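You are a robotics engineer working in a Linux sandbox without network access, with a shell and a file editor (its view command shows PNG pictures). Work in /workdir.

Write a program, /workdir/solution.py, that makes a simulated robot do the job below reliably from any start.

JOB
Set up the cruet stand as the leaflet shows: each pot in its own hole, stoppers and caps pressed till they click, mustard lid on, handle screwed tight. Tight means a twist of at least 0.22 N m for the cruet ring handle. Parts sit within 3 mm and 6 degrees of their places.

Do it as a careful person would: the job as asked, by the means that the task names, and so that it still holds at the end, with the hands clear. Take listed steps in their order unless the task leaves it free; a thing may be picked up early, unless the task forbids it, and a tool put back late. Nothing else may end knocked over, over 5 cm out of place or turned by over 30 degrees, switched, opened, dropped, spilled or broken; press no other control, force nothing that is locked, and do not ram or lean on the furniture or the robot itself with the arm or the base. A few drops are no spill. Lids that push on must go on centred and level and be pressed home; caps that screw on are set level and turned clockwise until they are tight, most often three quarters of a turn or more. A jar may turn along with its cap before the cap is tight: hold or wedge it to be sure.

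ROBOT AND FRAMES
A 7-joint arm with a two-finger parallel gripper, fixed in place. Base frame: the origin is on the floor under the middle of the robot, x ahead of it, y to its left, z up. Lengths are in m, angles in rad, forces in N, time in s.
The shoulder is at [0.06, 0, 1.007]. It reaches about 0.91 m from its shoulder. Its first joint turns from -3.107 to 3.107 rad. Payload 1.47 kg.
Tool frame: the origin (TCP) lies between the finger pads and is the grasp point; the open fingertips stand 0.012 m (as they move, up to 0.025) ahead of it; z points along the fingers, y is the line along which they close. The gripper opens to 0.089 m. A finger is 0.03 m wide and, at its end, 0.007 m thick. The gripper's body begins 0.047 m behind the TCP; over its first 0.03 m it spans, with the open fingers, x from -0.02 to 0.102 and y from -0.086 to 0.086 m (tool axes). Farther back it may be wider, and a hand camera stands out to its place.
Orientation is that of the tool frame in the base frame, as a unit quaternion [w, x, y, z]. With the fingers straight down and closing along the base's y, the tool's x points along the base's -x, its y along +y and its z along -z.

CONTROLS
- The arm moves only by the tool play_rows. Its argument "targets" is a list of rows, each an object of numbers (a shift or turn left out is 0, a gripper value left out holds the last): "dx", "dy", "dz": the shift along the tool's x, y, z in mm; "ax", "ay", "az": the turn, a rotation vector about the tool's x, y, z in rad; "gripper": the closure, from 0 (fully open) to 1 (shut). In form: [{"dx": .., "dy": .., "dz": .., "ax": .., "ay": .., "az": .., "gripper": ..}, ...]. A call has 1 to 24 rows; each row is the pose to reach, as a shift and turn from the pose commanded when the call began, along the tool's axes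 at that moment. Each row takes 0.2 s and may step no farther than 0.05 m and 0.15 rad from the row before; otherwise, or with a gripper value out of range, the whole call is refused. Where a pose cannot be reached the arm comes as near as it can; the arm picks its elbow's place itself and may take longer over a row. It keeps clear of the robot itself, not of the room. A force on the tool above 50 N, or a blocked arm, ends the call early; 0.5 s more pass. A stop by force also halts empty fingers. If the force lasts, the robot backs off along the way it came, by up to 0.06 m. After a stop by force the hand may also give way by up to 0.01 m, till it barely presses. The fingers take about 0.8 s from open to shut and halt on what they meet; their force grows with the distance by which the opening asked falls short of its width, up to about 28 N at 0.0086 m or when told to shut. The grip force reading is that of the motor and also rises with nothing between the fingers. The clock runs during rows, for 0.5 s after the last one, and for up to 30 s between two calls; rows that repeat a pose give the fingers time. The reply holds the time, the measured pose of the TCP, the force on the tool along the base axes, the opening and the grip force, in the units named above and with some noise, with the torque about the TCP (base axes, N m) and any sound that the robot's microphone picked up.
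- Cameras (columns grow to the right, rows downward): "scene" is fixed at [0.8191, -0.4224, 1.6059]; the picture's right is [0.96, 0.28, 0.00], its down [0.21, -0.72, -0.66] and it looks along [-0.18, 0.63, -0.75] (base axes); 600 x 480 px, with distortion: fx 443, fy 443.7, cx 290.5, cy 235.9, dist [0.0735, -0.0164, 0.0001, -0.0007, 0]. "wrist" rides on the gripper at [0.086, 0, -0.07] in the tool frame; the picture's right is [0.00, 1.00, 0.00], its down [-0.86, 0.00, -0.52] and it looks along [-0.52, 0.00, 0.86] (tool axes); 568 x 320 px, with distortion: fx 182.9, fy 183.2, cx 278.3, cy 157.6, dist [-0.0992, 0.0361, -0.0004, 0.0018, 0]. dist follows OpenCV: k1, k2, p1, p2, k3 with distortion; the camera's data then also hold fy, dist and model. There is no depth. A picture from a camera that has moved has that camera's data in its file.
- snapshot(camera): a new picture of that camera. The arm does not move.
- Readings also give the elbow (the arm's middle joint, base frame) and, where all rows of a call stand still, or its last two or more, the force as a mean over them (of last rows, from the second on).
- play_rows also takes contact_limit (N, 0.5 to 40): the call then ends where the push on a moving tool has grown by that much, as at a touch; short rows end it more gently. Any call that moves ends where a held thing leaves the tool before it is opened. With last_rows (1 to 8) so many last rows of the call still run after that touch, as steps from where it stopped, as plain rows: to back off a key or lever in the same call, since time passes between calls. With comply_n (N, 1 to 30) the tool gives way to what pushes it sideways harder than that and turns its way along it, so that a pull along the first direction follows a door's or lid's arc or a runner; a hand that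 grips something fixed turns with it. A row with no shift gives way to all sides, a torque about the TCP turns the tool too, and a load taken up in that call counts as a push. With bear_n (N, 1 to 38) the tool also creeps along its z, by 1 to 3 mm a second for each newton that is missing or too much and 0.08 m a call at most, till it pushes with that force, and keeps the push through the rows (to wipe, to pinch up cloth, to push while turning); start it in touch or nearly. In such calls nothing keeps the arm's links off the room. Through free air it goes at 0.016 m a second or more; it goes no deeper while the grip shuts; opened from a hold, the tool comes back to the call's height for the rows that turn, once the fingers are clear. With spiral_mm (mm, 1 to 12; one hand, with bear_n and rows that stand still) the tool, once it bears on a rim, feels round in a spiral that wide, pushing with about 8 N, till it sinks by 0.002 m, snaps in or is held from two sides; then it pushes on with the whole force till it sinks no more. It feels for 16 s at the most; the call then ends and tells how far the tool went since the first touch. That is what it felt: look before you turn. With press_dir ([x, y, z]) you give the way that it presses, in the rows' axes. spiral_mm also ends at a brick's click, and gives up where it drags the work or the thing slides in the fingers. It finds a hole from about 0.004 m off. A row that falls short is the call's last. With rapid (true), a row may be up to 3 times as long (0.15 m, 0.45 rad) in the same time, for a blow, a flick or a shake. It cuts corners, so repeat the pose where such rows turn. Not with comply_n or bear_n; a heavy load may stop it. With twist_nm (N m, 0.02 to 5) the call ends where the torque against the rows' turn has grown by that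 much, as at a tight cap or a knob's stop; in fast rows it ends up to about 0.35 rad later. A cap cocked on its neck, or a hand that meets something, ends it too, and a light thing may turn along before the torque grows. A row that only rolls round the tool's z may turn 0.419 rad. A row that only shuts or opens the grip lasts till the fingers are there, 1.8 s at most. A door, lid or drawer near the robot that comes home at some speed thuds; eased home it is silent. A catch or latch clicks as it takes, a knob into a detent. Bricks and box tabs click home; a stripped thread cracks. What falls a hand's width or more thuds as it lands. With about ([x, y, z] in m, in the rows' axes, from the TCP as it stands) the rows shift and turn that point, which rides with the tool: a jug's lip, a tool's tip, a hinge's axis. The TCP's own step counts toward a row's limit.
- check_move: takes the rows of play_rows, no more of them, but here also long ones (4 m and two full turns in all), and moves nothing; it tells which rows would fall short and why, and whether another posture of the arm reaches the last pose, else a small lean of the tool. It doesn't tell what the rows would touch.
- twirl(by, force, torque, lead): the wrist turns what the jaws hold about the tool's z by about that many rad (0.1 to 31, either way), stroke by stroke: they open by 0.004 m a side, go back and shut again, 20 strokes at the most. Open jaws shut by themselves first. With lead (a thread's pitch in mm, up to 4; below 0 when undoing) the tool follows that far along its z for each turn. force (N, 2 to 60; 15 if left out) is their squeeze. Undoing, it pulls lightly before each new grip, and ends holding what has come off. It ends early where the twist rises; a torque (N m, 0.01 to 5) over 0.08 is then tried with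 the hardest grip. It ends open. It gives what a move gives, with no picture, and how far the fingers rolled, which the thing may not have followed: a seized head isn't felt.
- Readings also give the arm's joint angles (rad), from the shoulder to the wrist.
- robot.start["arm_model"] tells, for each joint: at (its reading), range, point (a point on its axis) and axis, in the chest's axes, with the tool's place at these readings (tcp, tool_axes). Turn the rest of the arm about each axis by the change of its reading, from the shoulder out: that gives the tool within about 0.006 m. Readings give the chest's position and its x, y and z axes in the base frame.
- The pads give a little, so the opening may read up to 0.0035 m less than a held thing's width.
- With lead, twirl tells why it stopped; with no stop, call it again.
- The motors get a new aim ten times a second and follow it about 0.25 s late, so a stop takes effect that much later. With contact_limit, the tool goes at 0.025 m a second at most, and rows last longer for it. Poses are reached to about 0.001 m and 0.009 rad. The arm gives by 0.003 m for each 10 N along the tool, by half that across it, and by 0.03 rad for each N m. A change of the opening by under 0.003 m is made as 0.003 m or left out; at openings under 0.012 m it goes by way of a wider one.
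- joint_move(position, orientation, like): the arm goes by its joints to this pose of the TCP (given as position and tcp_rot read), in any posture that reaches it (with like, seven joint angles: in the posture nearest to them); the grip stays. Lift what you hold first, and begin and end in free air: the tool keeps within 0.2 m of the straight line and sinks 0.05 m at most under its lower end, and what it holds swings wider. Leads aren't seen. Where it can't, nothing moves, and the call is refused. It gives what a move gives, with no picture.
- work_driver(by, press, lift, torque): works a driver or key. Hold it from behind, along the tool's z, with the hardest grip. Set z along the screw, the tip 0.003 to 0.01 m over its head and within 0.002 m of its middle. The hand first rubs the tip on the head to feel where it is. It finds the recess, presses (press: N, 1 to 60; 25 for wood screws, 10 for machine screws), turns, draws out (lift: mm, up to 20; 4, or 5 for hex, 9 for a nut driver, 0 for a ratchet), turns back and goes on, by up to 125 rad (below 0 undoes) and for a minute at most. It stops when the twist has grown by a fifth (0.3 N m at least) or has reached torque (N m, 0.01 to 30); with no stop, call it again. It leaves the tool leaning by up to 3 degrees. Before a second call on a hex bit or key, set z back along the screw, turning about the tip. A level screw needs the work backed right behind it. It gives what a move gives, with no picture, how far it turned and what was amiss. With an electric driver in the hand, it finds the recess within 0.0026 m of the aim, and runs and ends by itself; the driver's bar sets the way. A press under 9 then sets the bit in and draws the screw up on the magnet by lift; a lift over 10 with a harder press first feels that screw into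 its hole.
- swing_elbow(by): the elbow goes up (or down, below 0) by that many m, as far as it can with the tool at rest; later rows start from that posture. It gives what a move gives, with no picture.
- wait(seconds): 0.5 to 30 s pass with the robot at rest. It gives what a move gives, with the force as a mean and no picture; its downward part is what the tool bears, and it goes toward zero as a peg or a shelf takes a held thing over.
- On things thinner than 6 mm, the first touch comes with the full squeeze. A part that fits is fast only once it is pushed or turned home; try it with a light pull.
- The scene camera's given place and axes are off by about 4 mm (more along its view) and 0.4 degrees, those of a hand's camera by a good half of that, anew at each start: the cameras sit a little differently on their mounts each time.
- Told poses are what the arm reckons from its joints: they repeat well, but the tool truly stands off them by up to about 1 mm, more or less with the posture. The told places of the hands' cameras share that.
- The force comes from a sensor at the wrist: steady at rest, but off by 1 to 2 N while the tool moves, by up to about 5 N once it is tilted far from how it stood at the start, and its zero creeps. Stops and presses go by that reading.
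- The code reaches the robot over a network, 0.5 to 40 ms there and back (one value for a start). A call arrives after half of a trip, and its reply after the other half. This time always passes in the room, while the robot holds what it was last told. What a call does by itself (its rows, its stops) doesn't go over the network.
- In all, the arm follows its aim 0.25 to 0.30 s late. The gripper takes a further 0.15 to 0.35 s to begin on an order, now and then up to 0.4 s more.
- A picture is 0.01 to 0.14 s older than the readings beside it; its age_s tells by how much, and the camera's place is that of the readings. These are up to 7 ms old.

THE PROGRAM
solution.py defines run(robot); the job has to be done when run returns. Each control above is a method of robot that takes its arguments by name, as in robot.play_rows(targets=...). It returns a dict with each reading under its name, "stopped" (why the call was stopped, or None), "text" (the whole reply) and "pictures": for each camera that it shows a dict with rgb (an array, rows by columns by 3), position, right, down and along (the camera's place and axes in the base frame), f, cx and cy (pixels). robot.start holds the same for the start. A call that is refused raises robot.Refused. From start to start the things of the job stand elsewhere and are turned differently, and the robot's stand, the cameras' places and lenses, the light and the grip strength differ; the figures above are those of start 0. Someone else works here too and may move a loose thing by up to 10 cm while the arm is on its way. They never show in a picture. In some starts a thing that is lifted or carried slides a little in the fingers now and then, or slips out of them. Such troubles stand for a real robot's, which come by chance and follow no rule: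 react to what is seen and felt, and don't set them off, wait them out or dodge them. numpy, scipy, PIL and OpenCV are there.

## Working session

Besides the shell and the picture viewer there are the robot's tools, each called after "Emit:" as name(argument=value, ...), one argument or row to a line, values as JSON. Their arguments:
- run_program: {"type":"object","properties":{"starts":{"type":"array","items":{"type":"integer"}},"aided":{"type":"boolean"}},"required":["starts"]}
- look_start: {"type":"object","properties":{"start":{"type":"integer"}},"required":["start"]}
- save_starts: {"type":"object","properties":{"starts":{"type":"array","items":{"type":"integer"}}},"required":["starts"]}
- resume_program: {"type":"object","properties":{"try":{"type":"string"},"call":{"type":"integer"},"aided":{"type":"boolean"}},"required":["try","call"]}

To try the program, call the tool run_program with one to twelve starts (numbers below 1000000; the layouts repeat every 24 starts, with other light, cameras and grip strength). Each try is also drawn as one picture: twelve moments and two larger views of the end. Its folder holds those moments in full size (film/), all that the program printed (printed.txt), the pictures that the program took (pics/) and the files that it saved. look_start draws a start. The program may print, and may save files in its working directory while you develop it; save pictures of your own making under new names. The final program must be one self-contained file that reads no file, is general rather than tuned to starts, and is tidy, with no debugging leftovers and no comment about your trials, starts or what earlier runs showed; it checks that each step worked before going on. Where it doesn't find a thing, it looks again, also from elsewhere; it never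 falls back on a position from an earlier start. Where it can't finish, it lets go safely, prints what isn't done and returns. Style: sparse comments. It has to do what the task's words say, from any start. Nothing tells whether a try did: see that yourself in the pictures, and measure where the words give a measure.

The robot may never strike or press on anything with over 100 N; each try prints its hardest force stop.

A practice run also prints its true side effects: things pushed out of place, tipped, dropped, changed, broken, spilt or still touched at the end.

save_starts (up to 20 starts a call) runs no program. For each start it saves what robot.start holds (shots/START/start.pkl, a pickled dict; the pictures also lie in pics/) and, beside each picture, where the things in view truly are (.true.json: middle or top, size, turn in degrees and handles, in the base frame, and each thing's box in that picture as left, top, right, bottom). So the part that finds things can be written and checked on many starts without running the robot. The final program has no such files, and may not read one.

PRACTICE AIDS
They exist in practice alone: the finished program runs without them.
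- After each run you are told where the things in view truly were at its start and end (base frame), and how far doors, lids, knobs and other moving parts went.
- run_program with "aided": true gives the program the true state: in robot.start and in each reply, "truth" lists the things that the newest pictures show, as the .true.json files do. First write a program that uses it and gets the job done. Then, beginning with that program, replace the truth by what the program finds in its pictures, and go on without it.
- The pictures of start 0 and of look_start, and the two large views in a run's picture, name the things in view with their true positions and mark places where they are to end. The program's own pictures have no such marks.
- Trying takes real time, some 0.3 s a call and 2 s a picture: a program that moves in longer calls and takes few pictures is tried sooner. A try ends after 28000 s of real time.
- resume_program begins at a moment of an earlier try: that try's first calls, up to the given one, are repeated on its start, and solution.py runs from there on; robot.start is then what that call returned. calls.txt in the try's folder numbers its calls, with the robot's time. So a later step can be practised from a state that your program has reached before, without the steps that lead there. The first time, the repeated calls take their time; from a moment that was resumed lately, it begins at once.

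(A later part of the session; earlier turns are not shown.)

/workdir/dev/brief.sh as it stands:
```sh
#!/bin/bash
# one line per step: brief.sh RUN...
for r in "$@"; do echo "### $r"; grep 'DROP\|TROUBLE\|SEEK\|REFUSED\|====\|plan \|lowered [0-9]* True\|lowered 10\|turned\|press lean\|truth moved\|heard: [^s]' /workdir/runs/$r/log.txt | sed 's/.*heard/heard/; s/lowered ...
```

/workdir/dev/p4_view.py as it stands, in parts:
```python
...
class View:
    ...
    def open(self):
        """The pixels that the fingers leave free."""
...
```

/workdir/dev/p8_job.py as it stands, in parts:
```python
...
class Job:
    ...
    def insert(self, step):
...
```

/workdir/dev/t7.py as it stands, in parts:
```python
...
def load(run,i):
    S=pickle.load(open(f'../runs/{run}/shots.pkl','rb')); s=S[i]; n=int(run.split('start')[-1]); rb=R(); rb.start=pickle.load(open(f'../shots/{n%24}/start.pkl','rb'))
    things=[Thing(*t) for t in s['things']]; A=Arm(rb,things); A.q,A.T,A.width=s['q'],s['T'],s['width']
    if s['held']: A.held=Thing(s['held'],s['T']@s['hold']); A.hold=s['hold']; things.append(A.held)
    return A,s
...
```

```bash
cd /workdir/dev; W=1500 ./brief.sh 031_start378 031_start379 031_start383 031_start372 031_start373 031_start374 031_start375 031_start380 031_start381 031_start382; ls ../runs/031_start376
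```

```text
### 031_start378
 sleeve: | L100 [ 0.195 -0.46 0.199] gallery: | L100 [ 0.17 -0.457 -0.051] mustard: pepper: salt: |DROP salt [0.371 0.482 0.856] |TROUBLE the salt slipped out  |SEEK salt lid: |DROP lid [0.53 0.253 0.868] |heard: thud |TROUBLE the lid slipped out  |SEEK lid | p inf best 20.0 staged | p inf best 20.0 staged | p inf best 10.0 staged | p 5.6 best 5.6  cap: |DROP cap [0.331 0.526 0.84 ] |TROUBLE the cap slipped out  |SEEK cap cap: |DROP on purpose on its side | REFUSED joint_move it found no way there; nothing moved | REFUSED joint_move it found no way there; nothing moved | p inf best 13.1 staged | p 9.5 best 9.5  vinegar: | p inf best 13.1 staged |SEEK vinegar | p inf best 20.0 staged |TROUBLE the vinegar cannot be gripped where it is  | p inf best 20.0 staged |TROUBLE the vinegar cannot be gripped where it is  | p inf best 20.0 staged |TROUBLE the vinegar cannot be gripped where it is  | p inf best 20.0 staged |TROUBLE the vinegar cannot be gripped where it is  | p inf best 20.0 staged |TROUBLE the vinegar cannot be gripped where it is  vinegar: | p inf best 20.0 staged |TROUBLE the vinegar cannot be gripped where it is  | p inf best 20.0 staged |TROUBLE the vinegar cannot be gripped where it is  | p inf best 20.0 staged |TROUBLE the vinegar cannot be gripped where it is  | p inf best 20.0 staged |TROUBLE the vinegar cannot be gripped where it is  | p inf best 20.0 staged |TROUBLE the vinegar cannot be gripped where it is  vinegar: | p inf best 20.0 staged |TROUBLE the vinegar

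### 031_start379
 sleeve: gallery: | L100 [ 0.548 0.026 27.597] mustard: pepper: salt: lid: |DROP lid [0.606 0.195 0.871] |TROUBLE the lid slipped out  |SEEK lid cap: |DROP on purpose on its side |SEEK cap | p inf best 13.1 staged |TROUBLE the cap slipped out  |SEEK cap |SEEK cap | p inf best 13.1 staged |DROP cap [0.349 0.349 0.812] |TROUBLE the cap slipped out  |SEEK cap | p inf best 20.0 staged | p inf best 13.5 staged | REFUSED joint_move it found no way there; nothing moved cap: vinegar: | p inf best 4.2 staged oil: |DROP oil [0.562 0.451 0.882] |heard: thud |heard: thud |TROUBLE the oil slipped out  |SEEK oil |TROUBLE the oil is nowhere to be seen  |SEEK oil |TROUBLE the oil is nowhere to be seen  |SEEK oil |TROUBLE the oil is nowhere to be seen  |SEEK oil |TROUBLE the oil is nowhere to be seen  oil: |SEEK oil |TROUBLE the oil is nowhere to be seen  |SEEK oil |TROUBLE the oil is nowhere to be seen  |SEEK oil |TROUBLE the oil is nowhere to be seen  |SEEK oil |TROUBLE the oil is nowhere to be seen  |SEEK oil |TROUBLE the oil is nowhere to be seen 

### 031_start383
 sleeve: gallery: |DROP gallery [ 0.789 -0.063 0.815] |TROUBLE the gallery slipped out  |SEEK gallery mustard: pepper: salt: lid: cap: |DROP on purpose on its side | p inf best 13.1 staged | p 9.7 best 9.7  cap: vinegar: |DROP vinegar [0.498 0.331 0.892] |heard: thud |TROUBLE the vinegar slipped out  |SEEK vinegar | p 4.4 best 4.4  oil: |DROP oil [0.459 0.41 0.826] |TROUBLE the oil slipped out  |SEEK oil | p inf best 20.0 staged |TROUBLE the oil cannot be gripped where it is  |TROUBLE there is no place to look from  |TROUBLE there is no place to look from  |TROUBLE there is no place to look from  oil: |TROUBLE there is no place to look from  |TROUBLE there is no place to look from  |TROUBLE there is no place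 to look from  |TROUBLE there is no place to look from  |TROUBLE there is no place to look from  oil: |TROUBLE there is no place to look from  |TROUBLE there is no place to look from  |TROUBLE there is no place to look from  |TROUBLE there is no place to look from  |TROUBLE there is no place to look from  oil: |TROUBLE there is no place to look from  |TROUBLE there is no place to look from  |TROUBLE there is no place to look from  |TROUBLE there is no place to look from  |TROUBLE there is no place to look from 

### 031_start372
 sleeve: |DROP sleeve [0.622 0.325 0.886] |heard: thud |TROUBLE the sleeve slipped out  |SEEK sleeve | p 4.8 best 4.8  |TROUBLE the sleeve is not where it was  | p 6.7 best 5.6 staged | REFUSED joint_move it found no way there; nothing moved | L100 [-0.335 0.515 53.922] gallery: | L100 [-0.164 -0.186 25.94 ] mustard: pepper: | p 4.7 best 4.7  |DROP pepper [0.59 0.372 0.91 ] |TROUBLE the pepper slipped out  |SEEK pepper salt: lid: cap: |DROP on purpose on its side | p inf best 13.3 staged | p inf best 11.7 staged |SEEK cap cap: vinegar: | p inf best 8.1 staged |TROUBLE there is no place to look from  oil: | p inf best 10.5 staged | p 7.4 best 7.4  |DROP oil [0.546 0.537 0.819] |TROUBLE the oil slipped out  |SEEK oil | p inf best 9.3 staged stopper: | press stopper: handle: | p 7.5 best 6.7 staged | p 4.5 best 4.5  | L100 [ 0.647 0.054 16.108] | turned 3.84

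### 031_start373
 sleeve: |DROP sleeve [0.638 0.163 0.873] |heard: thud |TROUBLE the sleeve slipped out  |SEEK sleeve | p 4.2 best 4.2  | L100 [ 0.009 -1.348 -0.055] gallery: mustard: pepper: salt: |DROP salt [0.288 0.326 0.846] |TROUBLE the salt slipped out  |SEEK salt | p 10.2 best 8.2 staged | p 4.1 best 4.1  lid: cap: |DROP on purpose on its side |SEEK cap | p inf best 13.1 staged |SEEK cap |TROUBLE the cap cannot be made out  |SEEK cap |SEEK cap cap: vinegar: |DROP vinegar [0.502 0.341 0.897] |TROUBLE the vinegar slipped out  |SEEK vinegar |TROUBLE there is no place to look from  oil: stopper: | press stopper: | p inf best 13.0 staged | p 9.6 best 9.6  handle: | p 8.8 best 8.1 staged | p 5.2 best 5.2  | REFUSED joint_move it found no way there; nothing moved | turned 4.05

### 031_start374
 sleeve: gallery: | L100 [ 0.397 0.427 27.453] mustard: | p inf best 6.8 staged |DROP mustard [0.824 0.021 0.831] |TROUBLE the mustard slipped out  |SEEK mustard | p 7.6 best 6.2 staged | p 4.3 best 4.3  | L100 [-0.206 0.573 -0.481] pepper: salt: |DROP salt [0.522 0.307 0.868] |TROUBLE the salt slipped out  |SEEK salt lid: cap: |DROP on purpose on its side | p inf best 13.1 staged | REFUSED joint_move it found no way there; nothing moved | p 9.9 best 9.9  cap: vinegar: oil: |DROP oil [0.496 0.479 0.877] |TROUBLE the oil slipped out  |SEEK oil stopper: | press stopper: handle: | p 7.7 best 7.1 staged | p 5.5 best 5.5  | turned 3.87

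### 031_start375
 sleeve: | p 4.4 best 4.4  |DROP sleeve [0.735 0.02 0.854] |heard: thud |TROUBLE the sleeve slipped out  |SEEK sleeve | p 4.6 best 4.6  | L100 [0.422 0.238 0.63 ] gallery: mustard: pepper: salt: lid: | press cap: |DROP cap [0.132 0.619 0.807] |TROUBLE the cap slipped out  |SEEK cap | p inf best 13.5 staged | REFUSED joint_move it found no way there; nothing moved | p 9.8 best 9.8  cap: |DROP on purpose on its side |SEEK cap |SEEK gallery | p inf best 13.2 staged | p inf best 11.5 staged |TROUBLE the cap slipped out  |SEEK cap vinegar: oil: stopper: stopper: | p 9.7 best 7.7 staged handle: | p 4.8 best 4.8  |DROP handle [0.504 0.152 0.823] |TROUBLE the handle slipped out  |SEEK handle | p 4.7 best 4.7  | turned 3.91

### 031_start380
 sleeve: gallery: |DROP gallery [0.604 0.311 0.906] |TROUBLE the gallery slipped out  |SEEK gallery | L100 [-0.778 1.403 12.736] mustard: pepper: salt: lid: cap: |DROP on purpose on its side |SEEK cap | p inf best 13.1 staged cap: vinegar: |DROP vinegar [0.538 0.426 0.903] |TROUBLE the vinegar slipped out  |SEEK vinegar oil: | p 4.8 best 4.8  stopper: | press stopper: handle: | p 9.2 best 8.7 staged | p 4.8 best 4.8  | L100 [-0.781 0.018 4.704] | turned 3.85

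### 031_start381
 sleeve: |DROP sleeve [0.456 0.123 0.839] |TROUBLE the sleeve slipped out  |SEEK sleeve | L100 [-0.027 -0.33 54.646] gallery: | L100 [-0.204 -0.709 25.483] mustard: |DROP mustard [ 0.57 -0.023 0.825] |TROUBLE the mustard slipped out  |SEEK mustard pepper: salt: | p 4.2 best 4.2  |TROUBLE the salt is not where it was  |SEEK salt | p 4.1 best 4.1  | REFUSED joint_move it found no way there; nothing moved lid: cap: cap: |DROP on purpose on its side | p 9.3 best 8.2 staged vinegar: oil: |DROP oil [0.355 0.566 0.871] |TROUBLE the oil slipped out  |SEEK oil stopper: stopper: | press handle: | p 7.9 best 7.1 staged | p 4.6 best 4.6  | L100 [-0.221 1.428 20.244] | turned 4.06

### 031_start382
 sleeve: gallery: mustard: | p 6.0 best 6.0  pepper: salt: lid: |DROP lid [0.358 0.253 0.833] |TROUBLE the lid slipped out  |SEEK lid cap: |DROP on purpose on its side |SEEK cap | p inf best 13.1 staged cap: vinegar: |DROP vinegar [0.462 0.498 0.883] |heard: thud |TROUBLE the vinegar slipped out  |SEEK vinegar oil: stopper: | p inf best 14.9 staged |DROP stopper [0.043 0.558 0.799] |TROUBLE the stopper slipped out  |SEEK stopper | p 9.4 best 7.7 staged | REFUSED joint_move it found no way there; nothing moved | REFUSED joint_move it found no way there; nothing moved stopper: handle: | p 7.9 best 7.9  | REFUSED joint_move it found no way there; nothing moved | turned 3.97

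calls.txt
film
film.png
log.txt
pics
printed.txt
shots.pkl
solution.py
```

```bash
cd /workdir/dev; awk '/========= the vinegar/{f=1} f' ../runs/031_start378/log.txt | head -70 | cut -c1-220
```

```text
========= the vinegar on the gallery
    . 574 825.5 joint_move {} [0.4236, 0.6877, 0.8808] [-0.1, -0.4, -0.3] 0.0548
    . 575 picture #129
    . 576 828.7 joint_move {} [0.4264, 0.6493, 0.859] [0.1, -0.4, -0.1] 0.0548
    . 577 831.6 joint_move {} [0.4193, 0.6119, 0.843] [-0.2, -0.5, 0.1] 0.0548
    . 578 picture #130
  examine vinegar 0.96 lead 0.29 [0.95 0.95] ERR [-0.6  0.5  0.5] tilt 89/90
  off seat [-156.635  277.23   -55.791] tilt 89 False False
  plan vinegar direct inf best 13.1 staged
  grasp lean -100 tilt 11 hold [32.918  0.    15.908] opening 67 away [-0.1  0.   1. ] j7 -2.9
    . 579 836.8 joint_move {} [0.4128, 0.6418, 0.8429] [-0.1, -0.5, -0.1] 0.0548
    . 580 839.8 joint_move {} [0.4027, 0.6719, 0.8447] [-0.4, -0.5, 0.1] 0.0548
    . 581 840.9 play_rows {'n': 1, 'to': [0.245]} [0.4031, 0.6717, 0.844] [-0.1, -0.4, -0.2] 0.0668
    . 582 picture #131
  confirm 0.95 0.96 shift 0.5
  confirmed ERR [-0.5  0.7  0.3] tilt 89/90
    . 583 842.1 play_rows {'n': 1, 'to': [4.7, -0.1, 23.3, 0.001, 0.004, 0.0]} [0.4039, 0.6699, 0.8201] [0.1, -0.2, 0.2] 0.0668
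    . 584 844.1 play_rows {'contact_limit': 5, 'n': 7, 'to': [5.3, 0.1, 33.4, -0.001, -0.006, 0.001]} [0.4059, 0.6694, 0.7871] [0.0, -0.5, 0.1] 0.0668
    . 585 845.1 play_rows {'contact_limit': 5, 'n': 1, 'to': [0.7, -0.3, 2.7, -0.002, 0.006, -0.001]} [0.4067, 0.6685, 0.7839] [-0.3, -1.0, -0.3] 0.0668
    . 586 845.9 play_rows {'contact_limit': 5, 'n': 1, 'to': [-0.1, 0.7, -0.5, -0.001, -0.006, 0.001]} [0.406, 0.6688, 0.7846] [-0.4, 0.0, 0.1] 0.0668
    . 587 846.7 play_rows {'contact_limit': 5, 'n': 1, 'to': [-0.2, 0.0, 0.3, 0.005, 0.001, -0.002]} [0.406, 0.6689, 0.7846] [0.0, -0.5, -0.1] 0.0668
    . 588 848.5 play_rows {'n': 1, 'to': [1.0]} [0.4066, 0.67, 0.7849] [-0.6, -0.6, 1.9] 0.0468
  hold [34.091  0.    16.189] lean -100.1
    . 589 850.1 play_rows {'n': 5, 'to': [-9.3, -3.5, -49.0, 0.0, -0.0, 0.0]} [0.4061, 0.6691, 0.8339] [0.2, -0.7, -1.8] 0.0468
  in hand firm 0.89 [-0.1  0.2 -0. ] 0.3 slid 0.89 [-0.   0.2 -0. ] 0.1 prior ERR [1.3 0.  0.6] tilt 90/90
    . 590 picture #132
  set down lean -100 tilt 46 hold [34.041  0.347 16.462] opening 57 away [-0.6 -0.4  0.7] j7 -0.2
    . 591 854.2 joint_move {} [0.4282, 0.7099, 0.833] [0.5, -0.5, -1.2] 0.0464
    . 592 855.4 play_rows {'n': 2, 'to': [4.6, -27.0, 26.4, 0.003, 0.003, 0.001]} [0.4284, 0.7095, 0.7944] [-0.1, 0.2, -1.0] 0.0464
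    . 593 857.3 play_rows {'contact_limit': 3, 'n': 7, 'to': [1.8, -8.8, 8.6, -0.005, -0.002, -0.001]} [0.4274, 0.71, 0.7828] [0.1, -0.6, -1.4] 0.0464
    . 594 858.5 play_rows {'n': 1, 'to': [0.36]} [0.4274, 0.71, 0.783] [0.4, -0.5, 0.1] 0.0567
    . 595 860.0 play_rows {'n': 5, 'to': [-10.5, 0.0, -59.1, -0.0, -0.0, -0.0]} [0.3913, 0.6872, 0.8247] [0.5, -0.4, -0.1] 0.0567
    . 596 863.5 joint_move {} [0.4224, 0.6816, 0.8548] [-0.1, -1.1, 0.1] 0.0567
    . 597 picture #133
    . 598 867.6 joint_move {} [0.3772, 0.7272, 0.8397] [0.1, -0.6, 0.0] 0.0567
    . 599 picture #134
SEEK vinegar
    . 600 868.9 play_rows {'n': 1, 'to': [0.0]} [0.3772, 0.7272, 0.8398] [0.0, -0.7, 0.0] 0.0888
    . 601 872.1 joint_move {} [0.4554, 0.6475, 0.9918] [-0.3, -0.6, 0.1] 0.0888
    . 602 picture #135
    . 603 876.0 joint_move {} [0.3438, 0.7192, 0.9535] [0.3, -0.5, -0.1] 0.0888
    . 604 picture #136
    . 605 879.6 joint_move {} [0.3652, 0.6579, 0.948] [-0.3, -0.6, 0.0] 0.0888
    . 606 picture #137
  find vinegar [(array([0.541, 0.749, 0.763]), 0.91), (array([0.547, 0.738, 0.762]), 0.81), (array([0.522, 0.783, 0.762]), 0.76), (array([0.514, 0.768, 0.772]), 0.68)]
    . 607 883.1 joint_move {} [0.5735, 0.676, 0.8628] [0.3, -0.8, 0.2] 0.0888
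    . 608 picture #138
    . 609 888.1 joint_move {} [0.5046, 0.6345, 0.8808] [0.2, -0.5, 0.0] 0.0888
    . 610 picture #139
  examine vinegar 0.95 lead 0.37 [0.93 0.93] ERR [0.6 1.1 0.8] tilt 90/90
  off seat [-40.479 335.821 -54.404] tilt 90 False False
  plan vinegar direct inf best 20.0 staged
    . 611 893.5 joint_move {} [0.5263, 0.7105, 0.8742] [0.4, -0.7, -0.1] 0.0888
    . 612 picture #140
    . 613 898.5 joint_move {} [0.448, 0.6714, 0.8823] [-0.1, -0.6, -0.2] 0.0888
    . 614 picture #141
  examine vinegar 0.95 lead 0.37 [0.92 0.96] ERR [0.3 1.5 0.6] tilt 91/90
TROUBLE the vinegar cannot be gripped where it is 
    . 615 902.3 play_rows {'contact_limit': 15, 'n': 2, 'to': [17.1, 0.1, -47.0, 0.0, 0.0, -0.0]} [0.4473, 0.671, 0.932] [-0.1, -0.5, 0.2] 0.0888
    . 616 905.6 joint_move {} [0.5116, 0.7197, 0.8739] [0.3, -0.5, 0.2] 0.0888
    . 617 picture #142
    . 618 910.5 joint_move {} [0.5041, 0.6341, 0.8814] [0.1, -0.4, -0.1] 0.0888
    . 619 picture #143
  examine vinegar 0.95 lead 0.28 [0.94 0.93] ERR [0.2 0.8 0.6] tilt 89/90
  off seat [-40.873 335.506 -54.7  ] tilt 89 False False
  plan vinegar direct inf best 20.0 staged
    . 620 916.0 joint_move {} [0.5254, 0.7104, 0.8747] [0.1, -0.6, 0.1] 0.0888
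    . 621 picture #144
    . 622 921.0 joint_move {} [0.4476, 0.6711, 0.8816] [-0.1, -0.6, 0.1] 0.0888
    . 623 picture #145
```

View /workdir/runs/031_start378/film.png

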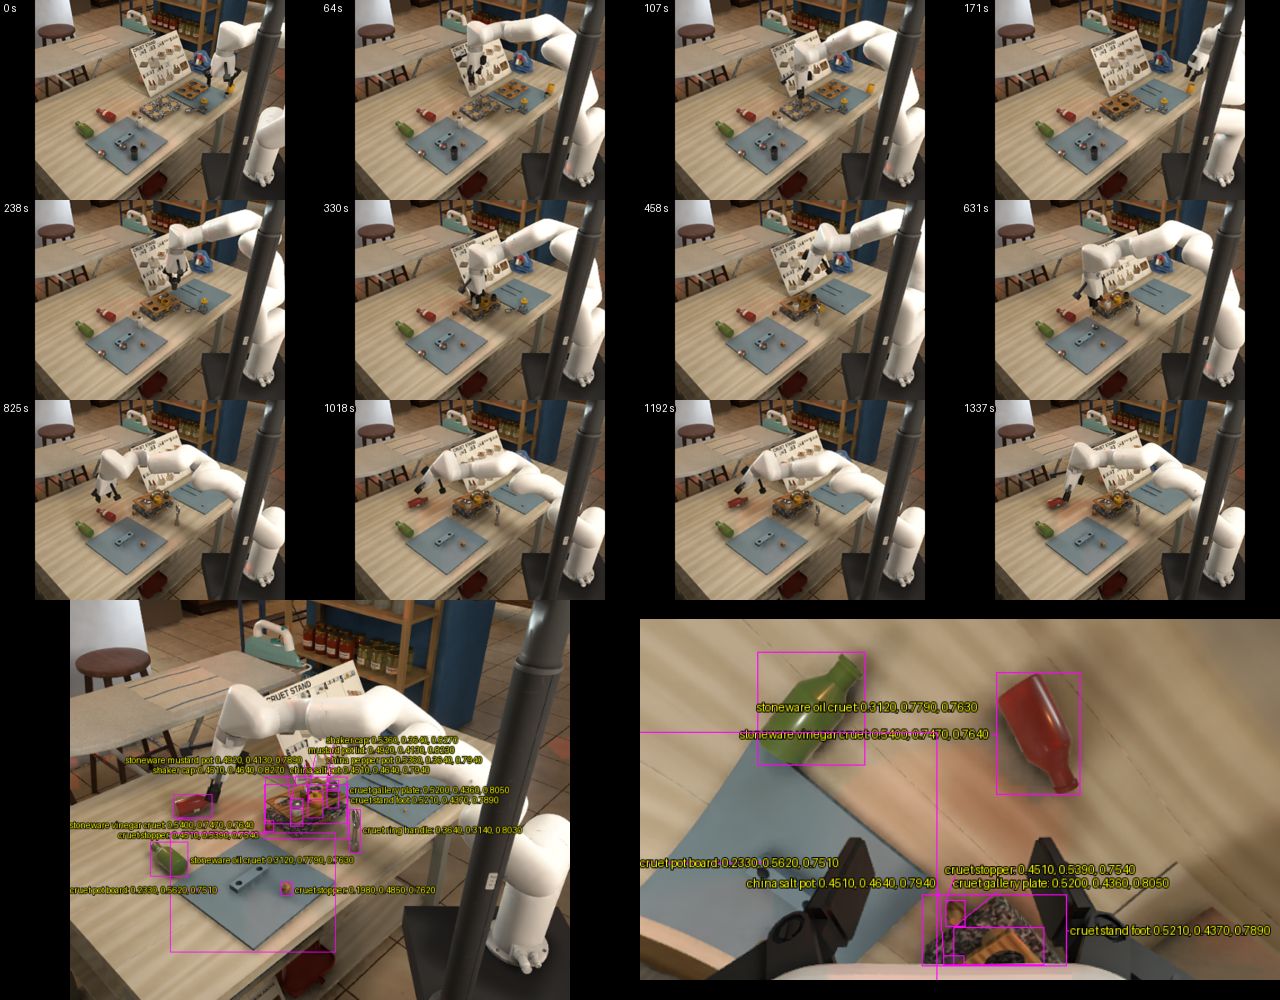

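```bash
cd /workdir/dev; cat t7.py; cat devlog.py | head -120
```

```text
# offline: why placing fails
from p8_job import *
import sys
class R: pass
def load(run,i):
    S=pickle.load(open(f'../runs/{run}/shots.pkl','rb')); s=S[i]; n=int(run.split('start')[-1]); rb=R(); rb.start=pickle.load(open(f'../shots/{n%24}/start.pkl','rb'))
    things=[Thing(*t) for t in s['things']]; A=Arm(rb,things); A.q,A.T,A.width=s['q'],s['T'],s['width']
    if s['held']: A.held=Thing(s['held'],s['T']@s['hold']); A.hold=s['hold']; things.append(A.held)
    return A,s
if __name__=='__main__':
  for run,i in [('022_start62',15),('022_start62',43),('022_start55',52),('022_start55',56),('022_start66',15),('022_start66',100),('022_start61',16),('022_start61',20),('022_start61',42)]:
    A,s=load(run,i); P=Planner(A); st=next(x for x in leaflet_steps() if x.kind==A.held.kind); host=next(t for t in A.things if t.kind==st.host)
    seats=host.T@frame(p=np.multiply(st.seat,MM))@TURNS
    print(run,i,A.held.kind,'width',A.width,'hold',A.hold[:3,3]*1e3,'way',P.placing(seats,st.entry+.04) is not None)
    T=seats@inv(A.hold); S=Stance(A,A.held,Grips(A.hold[None],np.zeros(1),A.width+MM),seats,st.entry+.04)
    print('  possible',S.unchecked.sum(),'tilt',angle_between(T[0,:3,2],-UP)/DEG)
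    for w in (A.width+MM,A.width+.01,A.width+.021):
        b=moved(T,hand_balls(min(w,OPEN))); print('  ',np.round(np.minimum(clearance(b,S.fixed),clearance(b,S.loose))*1e3,1).max(), 'own',own_gap(A.held.kind,A.hold[None],hand_balls(min(w,OPEN))).min()*1e3)
import os,sys,time,pickle,numpy as np
np.set_printoptions(precision=3,suppress=True,linewidth=220)
_f=None
NAMES={'cruet stand foot':'foot','cruet spacer sleeve':'sleeve','cruet gallery plate':'gallery','stoneware oil cruet':'oil','stoneware vinegar cruet':'vinegar','china salt pot':'salt','china pepper pot':'pepper','stoneware mustard pot':'mustard','mustard pot lid':'lid','cruet stopper':'stopper','shaker cap':'cap','cruet ring handle':'handle','cruet gallery board':'rails','cruet pot board':'rack','cruet stand leaflet':'leaflet'}
class _D: truth=[]; seen={}; shots=[]; job=None; calls=0; bad=0
class Abort(BaseException): pass
LIMITS=[16,2400]
def log(*a):
    global _f
    if _f is None: _f=open('log.txt','a',buffering=1) if '/runs/' in os.getcwd() else sys.stdout
    print(*a,file=_f)
    if a and isinstance(a[0],str) and a[0] in('TROUBLE','SEEK'):
        _D.bad+=1
        if _D.bad>LIMITS[0]: raise Abort('too many troubles')
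def log_reply(name,args,r):
    _D.calls+=1
    extra=[l[:110] for l in r['text'].split('\n') if not l.startswith(('clock','position','tcp_rot','ft_force','moment','gripper_w','grasp_f','joint','elbow','chest','mean'))]
    a={k:v for k,v in args.items() if k not in('targets','position','orientation','like','press_dir')}
    if 'targets' in args: a['n']=len(args['targets']); a['to']=[round(v,3 if k[0] in 'ag' else 1) for k,v in args['targets'][-1].items()]
    if 'like' in args:
        d=np.abs(np.array(args['like'])-r['joint angles']).max()
        if d>0.1: a['offlike']=round(d,2)
    log('    .',_D.calls,r['clock'],name,a,r['position'],r['ft_force'],r['gripper_width'],*extra)
    if r['clock']>LIMITS[1]: raise Abort('too long')
def dev_weights():
    return pickle.load(open('/workdir/nets/current.pkl','rb'))
def dev_start(job):
    _D.job=job; robot=job.arm.robot
    class Tap:
        start=robot.start; Refused=robot.Refused
        def __getattr__(s,n): return getattr(robot,n)
        def snapshot(s,**k):
            r=robot.snapshot(**k); _D.truth=r.get('truth') or []; _D.calls+=1; new={}
            for t in _D.truth:
                if t['name'] in NAMES: new.setdefault(NAMES[t['name']],[]).append(t)
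            for k,v in new.items(): _D.seen[k]=v if len(v)==2 or k not in('cap','stopper') else v+[t for t in _D.seen.get(k,[]) if np.abs(np.subtract(t['centre'],v[0]['centre'])).max()>.015][:1]
            return r
    job.arm.robot=Tap()
def log_view(eyes,picture,view):
    a=eyes.arm
    _D.shots.append(dict(picture,T=view.tool,q=a.q,width=a.width,truth=_D.truth,call=_D.calls,mount=eyes.mount.copy(),held=a.held and a.held.kind,hold=a.hold,things=[(t.kind,t.T,t.placed) for t in eyes.things if t is not a.held]))
    log('    . %d picture #%d'%(_D.calls,len(_D.shots)-1))
    if len(_D.shots)%25==0: dev_save()
def dev_save():
    if '/runs/' in os.getcwd(): pickle.dump(_D.shots,open('shots.pkl','wb'))
def dev_end(job): dev_save(); log('END, cpu %.0f'%time.process_time())
def log_error(th):
    c=_D.seen.get(th.kind)
    if not c: return ''
    m=th.middle-(th.T[:3,1]*.001 if th.kind=='gallery' else 0)
    t=min(c,key=lambda t:np.abs(m-t['centre']).max()); tilt=np.degrees(np.arccos(np.clip(th.axis[2],-1,1)))
    s='ERR %s tilt %.0f/%d'%(np.round((m-t['centre'])*1e3,1),tilt,t['tilt'])
    if th.kind in('foot','gallery','rack','rails','leaflet'): s+=' yaw %.1f'%((np.degrees(np.arctan2(th.T[1,0],th.T[0,0]))-t['yaw']+180)%360-180)
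    return s
def log_things(eyes,tag):
    if tag=='done': return
    for t in eyes.things: log('  ',tag,t.kind,t.middle,log_error(t))
def _lean(h): return np.degrees(np.arctan2(h[0,2],-h[2,2]))
def log_way(tag,w): log('  %s lean %.0f tilt %.0f hold %s opening %.0f away %s j7 %.1f'%(tag,_lean(w.hold),np.degrees(np.arccos(min(1,-w.T[2,2]))),w.hold[:3,3]*1e3,w.opening*1e3,w.away.round(1),w.q[6]))
def log_held(eyes): log('  hold',eyes.arm.hold[:3,3]*1e3,'lean %.1f'%_lean(eyes.arm.hold))
def log_hold(eyes,view,firm,slid,ag):
    I=np.linalg.inv(view.tool); now=type(firm)(firm.kind,view.tool@eyes.arm.hold); d=lambda t:'%s %.1f'%(((t.middle-now.middle)@view.tool[:3,:3]*1e3).round(1),_lean(I@t.T)-_lean(eyes.arm.hold))
    log('  in hand firm %.2f'%ag[0],d(firm),'slid %.2f'%ag[1],d(slid),'prior',log_error(now))
def log_trace(e):
    import traceback
    return 'BUG '+traceback.format_exc() if isinstance(e,(ValueError,IndexError)) else ''
```

```bash
cd /workdir/dev; cat p3_arm.py; cat p1_base.py
```

```text
from p2_shapes import *  # DEV


# ---------------------------------------------------------------- the arm

class Chain:
    """The arm's kinematics, for many postures at once."""

    def __init__(self, start):
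        model, chest = start['arm_model'], np.array(start['chest position'])
        self.zero = np.array(model['at'])
        self.low, self.high = np.array(model['range']).T + [[0.12], [-0.12]]
        self.low[3], self.high[3] = 0.62, 2.75  # short of a straight and of a folded elbow
        self.points, self.axes = np.array(model['point']) + chest, unit(np.array(model['axis']))
        self.tool = frame(np.array(model['tool_axes']).T, np.array(model['tcp']) + chest)
        self.cross, self.shoulder = np.cross(np.eye(3), self.axes[:, None]), self.points[1]

    def forward(self, q):
        R, t = np.eye(3), np.zeros((len(q), 3))
        points, axes = np.empty((2, len(q), 7, 3))
        for i, K in enumerate(self.cross):
            points[:, i], axes[:, i] = R @ self.points[i] + t, R @ self.axes[i]
            turn = (q[:, i] - self.zero[i])[:, None, None]
            R = R @ (np.eye(3) + np.sin(turn) * K + (1 - np.cos(turn)) * (K @ K))
            t = points[:, i] - R @ self.points[i]
        return frame(R, t) @ self.tool, points, axes

    def inverse(self, T, q, rounds=12, settle=0.0):
        """Postures near q for the tool poses T, and which are reached; settle draws the elbow upright."""
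        q = np.array(np.broadcast_to(q, (len(T), 7)))
        for k in range(rounds):
            now, points, axes = self.forward(q)
            error = np.hstack([T[:, :3, 3] - now[:, :3, 3], 0.3 * rotvec((T @ inv(now))[:, :3, :3])])
            J = np.concatenate([np.cross(axes, now[:, None, :3, 3] - points), 0.3 * axes], 2)
            Jt = J.transpose(0, 2, 1)
            wish = -settle * (k < rounds - 4) * q * [0, 0, 1, 0, 0.15, 0, 0]
            rest = error[..., None] - Jt @ wish[..., None]
            step = wish + (J @ np.linalg.solve(Jt @ J + 2e-4 * np.eye(6), rest))[..., 0]
            q += step / np.maximum(1, np.abs(step).max(1, keepdims=True) / 0.6)
            q[:, :6] = np.clip(q[:, :6], self.low[:6], self.high[:6])
        if settle:
            q[:, 6] = (q[:, 6] + np.pi) % (2 * np.pi) - np.pi
        return q, (norm(error) < 0.7 * MM) & (np.abs(q[:, 6]) < self.high[6]) & (off_axis(T[:, :3, 3]) > BODY)

    def postures(self, T):
        bearing = heading(T[:, :3, 3] - 0.25 * T[:, :3, 2] - self.shoulder)
        q = np.tile([0, 0.3, 0, 1.7, 0, 1.1, 0], (len(T), 1))
        q[:, 0] = bearing
        x = (inv(self.forward(q)[0]) @ T)[:, :3, :3]
        q[:, 6] = np.arctan2(x[:, 1, 0] - x[:, 0, 1], x[:, 0, 0] + x[:, 1, 1])
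        return self.inverse(T, q, 20, 0.4)

    def balls(self, q):
        """The wrist and the forearm as balls, and the tool's pose."""
        T, points, axes = self.forward(q)
        wrist, forearm = points[:, 5:6], axes[:, 4:5]
        back = forearm * np.sign(((points[:, 3:4] - wrist) * forearm).sum(-1, keepdims=True))
        p = np.concatenate([wrist + axes[:, 5:6] * np.array([[-0.04], [0.04]]),
                            wrist + back * np.arange(0.05, 0.36, 0.05)[:, None]], 1)
        return as_balls(p, 0.062), T


class Refused(Trouble):
    """The robot did not take a call."""


class Arm:
    """Moves the robot, clear of the things that are known."""

    def __init__(self, robot, things):
        self.robot, self.things, self.chain = robot, things, Chain(robot.start)
        self.floor, self.squeezing, self.clicks = TABLE, False, 0
        self.held = self.hold = self.taken = None  # the part in the fingers, its pose there, and that pose when taken
        self.take(robot.start)

    def take(self, reply):
        w, x, y, z = reply['tcp_rot']
        self.T = frame(Rotation.from_quat([x, y, z, w]).as_matrix(), reply['position'])
        self.q, self.width = np.array(reply['joint angles']), reply['gripper_width']
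        self.force = np.array(reply.get('mean force', reply['ft_force']))
        if self.held:
            self.held.T = self.T @ self.hold

    def call(self, name, **args):
        try:
            reply = getattr(self.robot, name)(**args)
        except self.robot.Refused as why:
            log('   REFUSED', name, why)  # DEV
            raise Refused(f'{name} was refused: {why}') from None
        self.take(reply)
        self.clicks += bool(re.search('heard:.*(snap|click)', reply['text']))
        log_reply(name, args, reply)  # DEV
        if self.held and 'left the tool' in (reply['stopped'] or ''):
            self.lose()
        return reply

    def lose(self):
        part, self.held = self.held, None
        part.T, part.lost = shifted(part.T, UP * (TABLE + KINDS[part.kind].radius - part.middle[2])), True
        raise Trouble(f'the {part.kind} slipped out')

    def grip(self, width):
        self.squeezing = width == 0
        return self.call('play_rows', targets=[{'gripper': float(np.clip(1 - width / OPEN, 0, 1))}])

    def line(self, T, step=0.03, **options):
        """A straight move; the reply tells whether it was stopped."""
        while True:
            D = inv(self.T) @ T
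            way = np.r_[D[:3, 3] / MM, rotvec(D[:3, :3])]
            count = int(np.ceil(max(norm(D[:3, 3]) / step, norm(way[3:]) / 0.12, 1)))
            rows = [dict(zip(('dx', 'dy', 'dz', 'ax', 'ay', 'az'), (way * (i + 1) / count).tolist()))
                    for i in range(min(count, 24))]
            before = self.T
            reply = self.call('play_rows', targets=rows, **options)
            if count <= 24 or reply['stopped'] or norm((self.T - before)[:3, 3]) < step:
                return reply

    def reach(self, T, within=0.6 * MM, **options):
        """A straight move through free air that has to arrive."""
        for _ in range(3):
            stopped = self.line(T, **options)['stopped']
            off = inv(self.T) @ T
            miss = norm(off[:3, 3]) + 0.08 * norm(rotvec(off[:3, :3]))
            if stopped or miss < within:
                break
        if miss > within + 3 * MM:
            raise Trouble(f'the hand did not get there ({stopped or "out of reach"})')

    def nudge(self, by, **options):
        return self.line(shifted(self.T, by), **options)

    def roll(self, angle, step, **options):
        count = min(int(np.ceil(abs(angle) / step)), 24)
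        return self.call('play_rows', targets=[{'az': angle * (i + 1) / count} for i in range(count)], **options)

    def twist(self):
        return np.mean([self.call('wait', seconds=0.5)['moment'][2] for _ in range(3)])

    def sag(self):
        """The way in which to push so that the tool, as the arm gives, goes straight down."""
        return -UP - 0.25 * unit((self.T[:3, 3] - self.chain.shoulder) * [1, 1, 0])

    def push(self, force, zero, depth):
        """Presses down till something clicks, or the force or the depth is reached; gives the greatest force."""
        lowest, clicks, most = self.T[2, 3] - depth, self.clicks, 0.0
        for _ in range(14):
            load = self.force - zero
            most = max(most, load[2])
            if load[2] > force or self.T[2, 3] < lowest or self.clicks > clicks:
                break
            down = min(0.005, 0.001 + 0.0004 * (force - load[2]))
            if self.nudge(self.sag() * down + load * [1, 1, 0] * 0.15 * MM, step=0.002)['stopped']:
                break
        return most

    def ease(self, zero):
        """Backs off till the tool barely presses."""
        for _ in range(4):
            load = self.force - zero
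            if load[2] < 3:
                break
            self.nudge(-self.sag() * (load[2] - 1) * 0.5 * MM + load * [1, 1, 0] * 0.15 * MM, step=0.005)

    def body(self):
        """The hand and what it holds, as balls in the tool frame."""
        parts = [hand_balls(self.width)]
        if self.held:
            parts.append(as_balls(Thing(self.held.kind, self.hold).skin(300), 2 * MM))
        return np.vstack(parts)

    def gaps(self, q, body):
        """How clear the postures are, and where they put the tool."""
        links, T = self.chain.balls(q)
        others = [thing for thing in self.things if thing is not self.held]
        return clearance(np.concatenate([moved(T, body), links], 1), others, floor=self.floor), T[:, :3, 3]

    @staticmethod
    def between(a, b, step):
        count = int(np.ceil(max(np.abs(b - a)[:6].max(), abs(b - a)[6] / 4, 1e-6) / step))
        return a + np.linspace(0, 1, count + 1)[1:, None] * (b - a)

    def route(self, goal):
        """Postures that lead to the goal, straight or over raised stations; none if there is no way."""
        body, ends = self.body(), np.array([self.q, goal])
        end_gaps, end_points = self.gaps(ends, body)

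        def free(a, b, step=0.02):
            gaps, points = self.gaps(self.between(a, b, step), body)
            need = end_gaps - 2 * MM + 0.15 * norm(points[:, None] - end_points)
            return (gaps >= np.minimum(need.min(1), 0.025)).all()

        if free(self.q, goal):
            return [goal]
        stations = []
        for q, T in zip(ends, self.chain.forward(ends)[0]):
            up, back = grid([0, 0.03, 0.07, 0.12, 0.2, 0.3], [0, 0.04, 0.12, 0.25])
            inward = unit((self.chain.shoulder - T[:3, 3]) * [1, 1, 0])
            postures, reached = self.chain.inverse(shifted(T, np.outer(up, UP) + np.outer(back, inward)), q)
            stations.append([(cost, p) for cost, p, ok in zip(up + 1.5 * back, postures, reached) if ok and free(q, p)])
        for (_, a), (_, b) in sorted(itertools.product(*stations), key=lambda pair: pair[0][0] + pair[1][0]):
            if free(a, b, 0.15) and free(a, b):
                return [a, b, goal]
        return []

    def travel(self, T, goal=None):
        """Goes by the joints to a pose in free air."""
        if goal is None:
            (goal,), (reached,) = self.chain.postures(T[None])
            if not reached:
                raise Trouble('a pose is out of reach')
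        last, stations = self.q, self.route(goal)
        if not stations:
            raise Trouble('there is no free way')
        for station in stations:
            if np.abs(station - last).max() > 3e-3:
                for q in self.between(last, station, 0.9):
                    self.swing_to(q)
            last = station

    def swing_to(self, q):
        T = self.chain.forward(q[None])[0][0]
        x, y, z, w = Rotation.from_matrix(T[:3, :3]).as_quat().tolist()
        try:
            stopped = self.call('joint_move', position=T[:3, 3].tolist(), orientation=[w, x, y, z],
                                like=q.tolist())['stopped']
        except Refused:
            for T in self.chain.forward(self.between(self.q, q, 0.25))[0]:
                self.reach(T, 10 * MM)
            return
        if stopped:
            raise Trouble(f'the arm was stopped: {stopped}')
"""Sets up the cruet stand: sleeve, gallery, pots, lid and caps, cruets, stoppers, ring handle."""
import base64
import contextlib
import io
import itertools
import re
from dataclasses import dataclass
from functools import cache, cached_property

import cv2
import numpy as np
from numpy.linalg import inv
from scipy import ndimage, optimize
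from scipy.spatial.transform import Rotation
from devlog import *  # DEV

MM = 1e-3
DEG = np.pi / 180
UP = np.array([0.0, 0.0, 1.0])
TABLE = 0.74
OPEN = 0.0888
BODY = 0.26  # the room that the robot itself needs round the origin


class Trouble(Exception):
    """A step did not work out; it may be tried again."""


# ---------------------------------------------------------------- geometry

def dot(a, b):
    return np.einsum('...i,...i', a, b)


def norm(v):
    return np.sqrt(dot(v, v))


def unit(v):
    return np.asarray(v) / (norm(v)[..., None] + 1e-12)


def rot(vec):
    return Rotation.from_rotvec(vec).as_matrix()


def rotvec(R):
    return Rotation.from_matrix(R).as_rotvec()


def frame(R=np.eye(3), p=(0.0, 0.0, 0.0)):
    R, p = np.asarray(R), np.asarray(p)
    T = np.zeros(np.broadcast_shapes(R.shape[:-2], p.shape[:-1]) + (4, 4))
    T[..., :3, :3], T[..., :3, 3], T[..., 3, 3] = R, p, 1
    return T


def apply(T, points):
    """Points (n, 3) or (3,) through one pose, or (n, 3) through many."""
    shift = T[..., :3, 3] if T.ndim == 2 else T[..., None, :3, 3]
    return np.asarray(points) @ np.swapaxes(T[..., :3, :3], -1, -2) + shift


def shifted(T, by):
    return frame(p=by) @ T


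def turn_z(angle):
    return frame(rot(np.multiply.outer(angle, UP)))


def heading(v):
    return np.arctan2(v[..., 1], v[..., 0])


def level(angle):
    return np.stack([np.cos(angle), np.sin(angle), 0 * angle], -1)


def angle_between(a, b):
    return np.arccos(np.clip(dot(unit(a), unit(b)), -1, 1))


def swing(a, b):
    """The smallest rotation that takes direction a to direction b."""
    n = np.cross(a, b)
    if norm(n) < 1e-9:
        n = np.cross(a, [0.6, 0.8, 0.1])
    return rot(unit(n) * angle_between(a, b))


def tool_rot(yaw, tilt=0.0):
    """Fingers down, the camera looking toward yaw; tilt swings the fingers that way."""
    return rot(np.multiply.outer(yaw, UP)) @ rot(np.multiply.outer(tilt, [0, -1, 0])) @ np.diag([-1.0, 1.0, -1.0])


def grid(*axes):
    """Every combination of the values, one array for each axis."""
    return [values.ravel() for values in np.meshgrid(*axes, indexing='ij')]


def short_of(value, enough):
    return np.maximum(0, 1 - value / enough)


# ---------------------------------------------------------------- shapes, as signed distances

def beyond(a, b):
    """The signed distance to where both distances, at right angles to each other, are negative."""
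    return np.sqrt(np.maximum(a, 0) ** 2 + np.maximum(b, 0) ** 2) + np.minimum(np.maximum(a, b), 0)


def off_axis(p, x=0.0, y=0.0):
    return np.sqrt((p[..., 0] - x * MM) ** 2 + (p[..., 1] - y * MM) ** 2)


def box(p, centre, half, corner=0.0):
    x, y, z = (np.abs(p[..., i] - centre[i] * MM) - half[i] * MM for i in range(3))
    return beyond(beyond(x + corner * MM, y + corner * MM) - corner * MM, z)


def slope(shape, p, step=0.3 * MM):
    d = shape(p[..., None, :] + step * np.vstack([np.eye(3), -np.eye(3)]))
    return (d[..., :3] - d[..., 3:]) / (2 * step)


class Turned:
    """A solid of revolution about z, from its outline (radius, height) in mm."""
    STEP, RIM = 0.25, 30.0

    def __init__(self, outline):
        line = np.array(outline, float)
        self.outline = line * MM
        r = np.arange(0, line[:, 0].max() + self.RIM, self.STEP)
        z = np.arange(-self.RIM, line[-1, 1] + self.RIM, self.STEP)
        p = np.stack(np.meshgrid(r, z, indexing='ij'), -1)
        line = np.vstack([[0, line[0, 1]], line, [0, line[-1, 1]]])
        d = np.full(p.shape[:2], np.inf)
        for a, b in zip(line, line[1:]):
            t = np.clip((p - a) @ (b - a) / ((b - a) @ (b - a) + 1e-12), 0, 1)
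            d = np.minimum(d, norm(p - a - t[..., None] * (b - a)))
        inside = p[..., 0] < np.interp(z, line[1:-1, 1], line[1:-1, 0], left=-1, right=-1)
        self.table = (np.where(inside, -d, d) * MM).astype(np.float32)

    def __call__(self, p):
        u = off_axis(p) / (self.STEP * MM)
        v = (p[..., 2] / MM + self.RIM) / self.STEP
        rows, cols = self.table.shape
        uc, vc = np.minimum(u, rows - 1.001), np.clip(v, 0, cols - 1.001)
        i, j = uc.astype(np.intp), vc.astype(np.intp)
        a, b, t, k = uc - i, vc - j, self.table.ravel(), i * cols + j
        d = (t[k] * (1 - b) + t[k + 1] * b) * (1 - a) + (t[k + cols] * (1 - b) + t[k + cols + 1] * b) * a
        return d + np.sqrt((u - uc) ** 2 + (v - vc) ** 2) * self.STEP * MM
```

```bash
cd /workdir/dev; export OPENBLAS_NUM_THREADS=1; cat > /tmp/a.py <<'E'
import sys; sys.path.insert(0,'/workdir/dev')
import pickle
S=pickle.load(open('/workdir/runs/031_start378/shots.pkl','rb'))
for i in range(129,140):
    print(i,[(t['name'][-13:],t['centre'],t['tilt']) for t in S[i]['truth'] if 'vinegar' in t['name']])
print([(k,T[:3,3].round(3),T[:3,2].round(2)) for k,T,p in S[132]['things']])
E
python3 /tmp/a.py; grep -n "vinegar" ../runs/031_start378/log.txt | head -5; grep -B12 -A3 "no place to look" ../runs/031_start372/log.txt ../runs/031_start373/log.txt | cut -c1-200
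```

```text
129 [('vinegar cruet', [0.425, 0.689, 0.763], 90)]
130 [('vinegar cruet', [0.425, 0.689, 0.763], 90)]
131 [('vinegar cruet', [0.425, 0.689, 0.763], 90)]
132 [('vinegar cruet', [0.423, 0.689, 0.812], 90)]
133 [('vinegar cruet', [0.54, 0.747, 0.764], 90)]
134 [('vinegar cruet', [0.54, 0.747, 0.764], 90)]
135 [('vinegar cruet', [0.54, 0.747, 0.764], 90)]
136 [('vinegar cruet', [0.54, 0.747, 0.764], 90)]
137 [('vinegar cruet', [0.54, 0.747, 0.764], 90)]
138 [('vinegar cruet', [0.54, 0.747, 0.764], 90)]
139 [('vinegar cruet', [0.54, 0.747, 0.764], 90)]
[('foot', array([0.521, 0.437, 0.74 ]), array([ 0., -0.,  1.])), ('leaflet', array([0.83 , 0.378, 0.74 ]), array([-0.,  0.,  1.])), ('gallery', array([0.521, 0.437, 0.79 ]), array([ 0., -0.,  1.])), ('rack', array([0.234, 0.562, 0.74 ]), array([-0., -0.,  1.])), ('rails', array([0.638, 0.161, 0.74 ]), array([-0.,  0.,  1.])), ('sleeve', array([0.521, 0.438, 0.762]), array([ 0., -0.,  1.])), ('mustard', array([0.492, 0.414, 0.762]), array([ 0., -0.,  1.])), ('pepper', array([0.536, 0.364, 0.762]), array([ 0., -0.,  1.])), ('salt', array([0.451, 0.465, 0.762]), array([0., 0., 1.])), ('lid', array([0.492, 0.413, 0.809]), array([-0.,  0.,  1.])), ('cap', array([0.536, 0.364, 0.818]), array([-0.,  0.,  1.])), ('cap', array([0.451, 0.465, 0.818]), array([-0., -0.,  1.])), ('oil', array([0.272, 0.74 , 0.763]), array([0.73, 0.69, 0.01])), ('stopper', array([0.198, 0.485, 0.748]), array([-0.,  0.,  1.])), ('stopper', array([0.451, 0.539, 0.767]), array([ 0.,  0., -1.])), ('handle', array([0.365, 0.314, 0.739]), array([-0.,  0.,  1.]))]
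30:  find vinegar [(array([0.425, 0.687, 0.765]), 0.84), (array([0.426, 0.687, 0.765]), 0.85), (array([0.42 , 0.681, 0.762]), 0.8), (array([0.426, 0.688, 0.765]), 0.84)]
47:   survey vinegar [0.426 0.687 0.765] ERR [ 0.7 -1.9  1.7] tilt 92/90
76:   calibrated vinegar [0.424 0.688 0.764] ERR [-1.2 -0.6  0.9] tilt 89/90
877:========= the vinegar on the gallery
883:  examine vinegar 0.96 lead 0.29 [0.95 0.95] ERR [-0.6  0.5  0.5] tilt 89/90
../runs/031_start372/log.txt-    . 535 797.5 play_rows {'n': 1, 'to': [1.0]} [0.2622, 0.7547, 0.7811] [0.7, -0.2, -0.6] 0.0468
../runs/031_start372/log.txt-  hold [-52.582   0.     28.743] lean 79.9
../runs/031_start372/log.txt-    . 536 799.1 play_rows {'n': 5, 'to': [-7.2, 24.9, -42.7, 0.0, -0.0, 0.0]} [0.2622, 0.7546, 0.8318] [0.7, -0.1, -1.8] 0.0468
../runs/031_start372/log.txt-  in hand firm 0.96 [ 0.4  0.3 -0.2] -0.1 slid 0.96 [0.2 0.3 0.1] 0.1 prior ERR [1.1 0.4 0.2] tilt 89/90
../runs/031_start372/log.txt-    . 537 picture #122
../runs/031_start372/log.txt-  set down lean 80 tilt 80 hold [-52.213   0.205  28.653] opening 68 away [-0.  0.  1.] j7 2.4
../runs/031_start372/log.txt-    . 538 801.7 joint_move {} [0.2783, 0.7427, 0.8391] [0.9, 0.0, -2.4] 0.0468
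../runs/031_start372/log.txt-    . 539 804.2 joint_move {} [0.248, 0.746, 0.8461] [0.9, 0.4, -2.8] 0.0468
../runs/031_start372/log.txt-    . 540 805.2 play_rows {'n': 2, 'to': [-37.1, 0.3, 6.7, -0.001, -0.004, 0.003]} [0.2483, 0.7457, 0.8095] [0.3, 0.4, -2.6] 0.0468
../runs/031_start372/log.txt-    . 541 807.3 play_rows {'contact_limit': 3, 'n': 8, 'to': [-13.8, -0.0, 2.6, 0.0, 0.003, -0.001]} [0.2483, 0.7454, 0.7957] [0.4, -0.4, -0.9] 0.0468
../runs/031_start372/log.txt-    . 542 808.6 play_rows {'n': 1, 'to': [0.236]} [0.2485, 0.7454, 0.7948] [0.7, 0.0, -1.6] 0.068
../runs/031_start372/log.txt-    . 543 810.3 play_rows {'n': 5, 'to': [59.0, -0.0, -10.8, -0.0, 0.0, -0.0]} [0.2484, 0.745, 0.8546] [0.6, 0.0, -1.6] 0.068
../runs/031_start372/log.txt:TROUBLE there is no place to look from 
../runs/031_start372/log.txt-    . 544 813.5 play_rows {'contact_limit': 15, 'n': 2, 'to': [49.2, 0.1, -9.0, 0.0, 0.0, -0.0]} [0.2487, 0.7451, 0.9051] [0.8, 0.2, -1.6] 0.068
../runs/031_start372/log.txt-    . 545 815.6 joint_move {} [0.2887, 0.6939, 0.8843] [0.6, -0.1, -1.0] 0.068
../runs/031_start372/log.txt-    . 546 817.3 joint_move {} [0.2541, 0.7146, 0.943] [0.5, -0.5, -0.8] 0.068
--
../runs/031_start373/log.txt-    . 694 picture #193
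../runs/031_start373/log.txt-  stand gallery 0.82 0.82 shift 0.4 ERR [-1.5  0.8  0. ] tilt 0/0 yaw 0.7
../runs/031_start373/log.txt-    . 695 1025.9 play_rows {'contact_limit': 6, 'n': 1, 'to': [-5.3, -0.0, 0.0, -0.002, -0.007, -0.0]} [0.5576, 0.2128, 0.8553] [-0.1, 0.9, -1.5] 0.0468
../runs/031_start373/log.txt-    . 696 1026.7 play_rows {'contact_limit': 6, 'n': 1, 'to': [-0.2, 0.5, -0.2, -0.001, 0.006, -0.0]} [0.5589, 0.2127, 0.855] [-0.3, 0.7, -1.3] 0.0468
../runs/031_start373/log.txt-    . 697 1027.4 play_rows {'contact_limit': 6, 'n': 1, 'to': [0.2, -0.5, 0.6, -0.002, -0.007, -0.0]} [0.5575, 0.2126, 0.8551] [-0.2, 0.4, -1.2] 0.0468
../runs/031_start373/log.txt-  hold [-53.81   -0.015  19.471] lean 81.3
../runs/031_start373/log.txt-    . 698 1030.6 play_rows {'contact_limit': 5, 'comply_n': 2.5, 'n': 13, 'to': [-38.5, -0.1, 6.2, -0.0, -0.0, 0.0]} [0.5578, 0.2127, 0.8179] [0.0, 0.1, 1.9] 0.0468
../runs/031_start373/log.txt-  lowered 5 0 left [-0.318 -0.193 -0.246] [ 0.2 -0.3  3.1]
../runs/031_start373/log.txt-    . 699 1031.3 play_rows {'n': 1, 'to': [1.0, 0.3, -0.3, 0.0, -0.0, -0.0]} [0.5578, 0.2126, 0.8179] [0.4, 0.5, 2.9] 0.0468
../runs/031_start373/log.txt-    . 700 1032.2 play_rows {'n': 1, 'to': [1.5, 0.5, -0.4, 0.0, -0.0, -0.0]} [0.5576, 0.2125, 0.8181] [-0.2, 0.7, -1.2] 0.0468
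../runs/031_start373/log.txt-    . 701 1033.4 play_rows {'n': 1, 'to': [0.36]} [0.5583, 0.2129, 0.8187] [-0.4, 1.0, 0.1] 0.0568
../runs/031_start373/log.txt-    . 702 1034.9 play_rows {'n': 5, 'to': [59.2, 0.1, -9.5, -0.0, -0.0, 0.0]} [0.5581, 0.2128, 0.8782] [-0.4, 1.4, 0.6] 0.0568
../runs/031_start373/log.txt:TROUBLE there is no place to look from 
../runs/031_start373/log.txt-    . 703 1038.6 play_rows {'contact_limit': 15, 'n': 2, 'to': [49.4, 0.0, -7.9, -0.0, 0.0, 0.0]} [0.5579, 0.2125, 0.9288] [-0.2, 0.7, 0.2] 0.0568
../runs/031_start373/log.txt-    . 704 1039.8 joint_move {} [0.5583, 0.2126, 0.9989] [-0.3, 0.6, 0.5] 0.0568
../runs/031_start373/log.txt-    . 705 1041.2 joint_move {} [0.5317, 0.214, 0.9281] [-0.1, -0.1, -0.1] 0.0568
```

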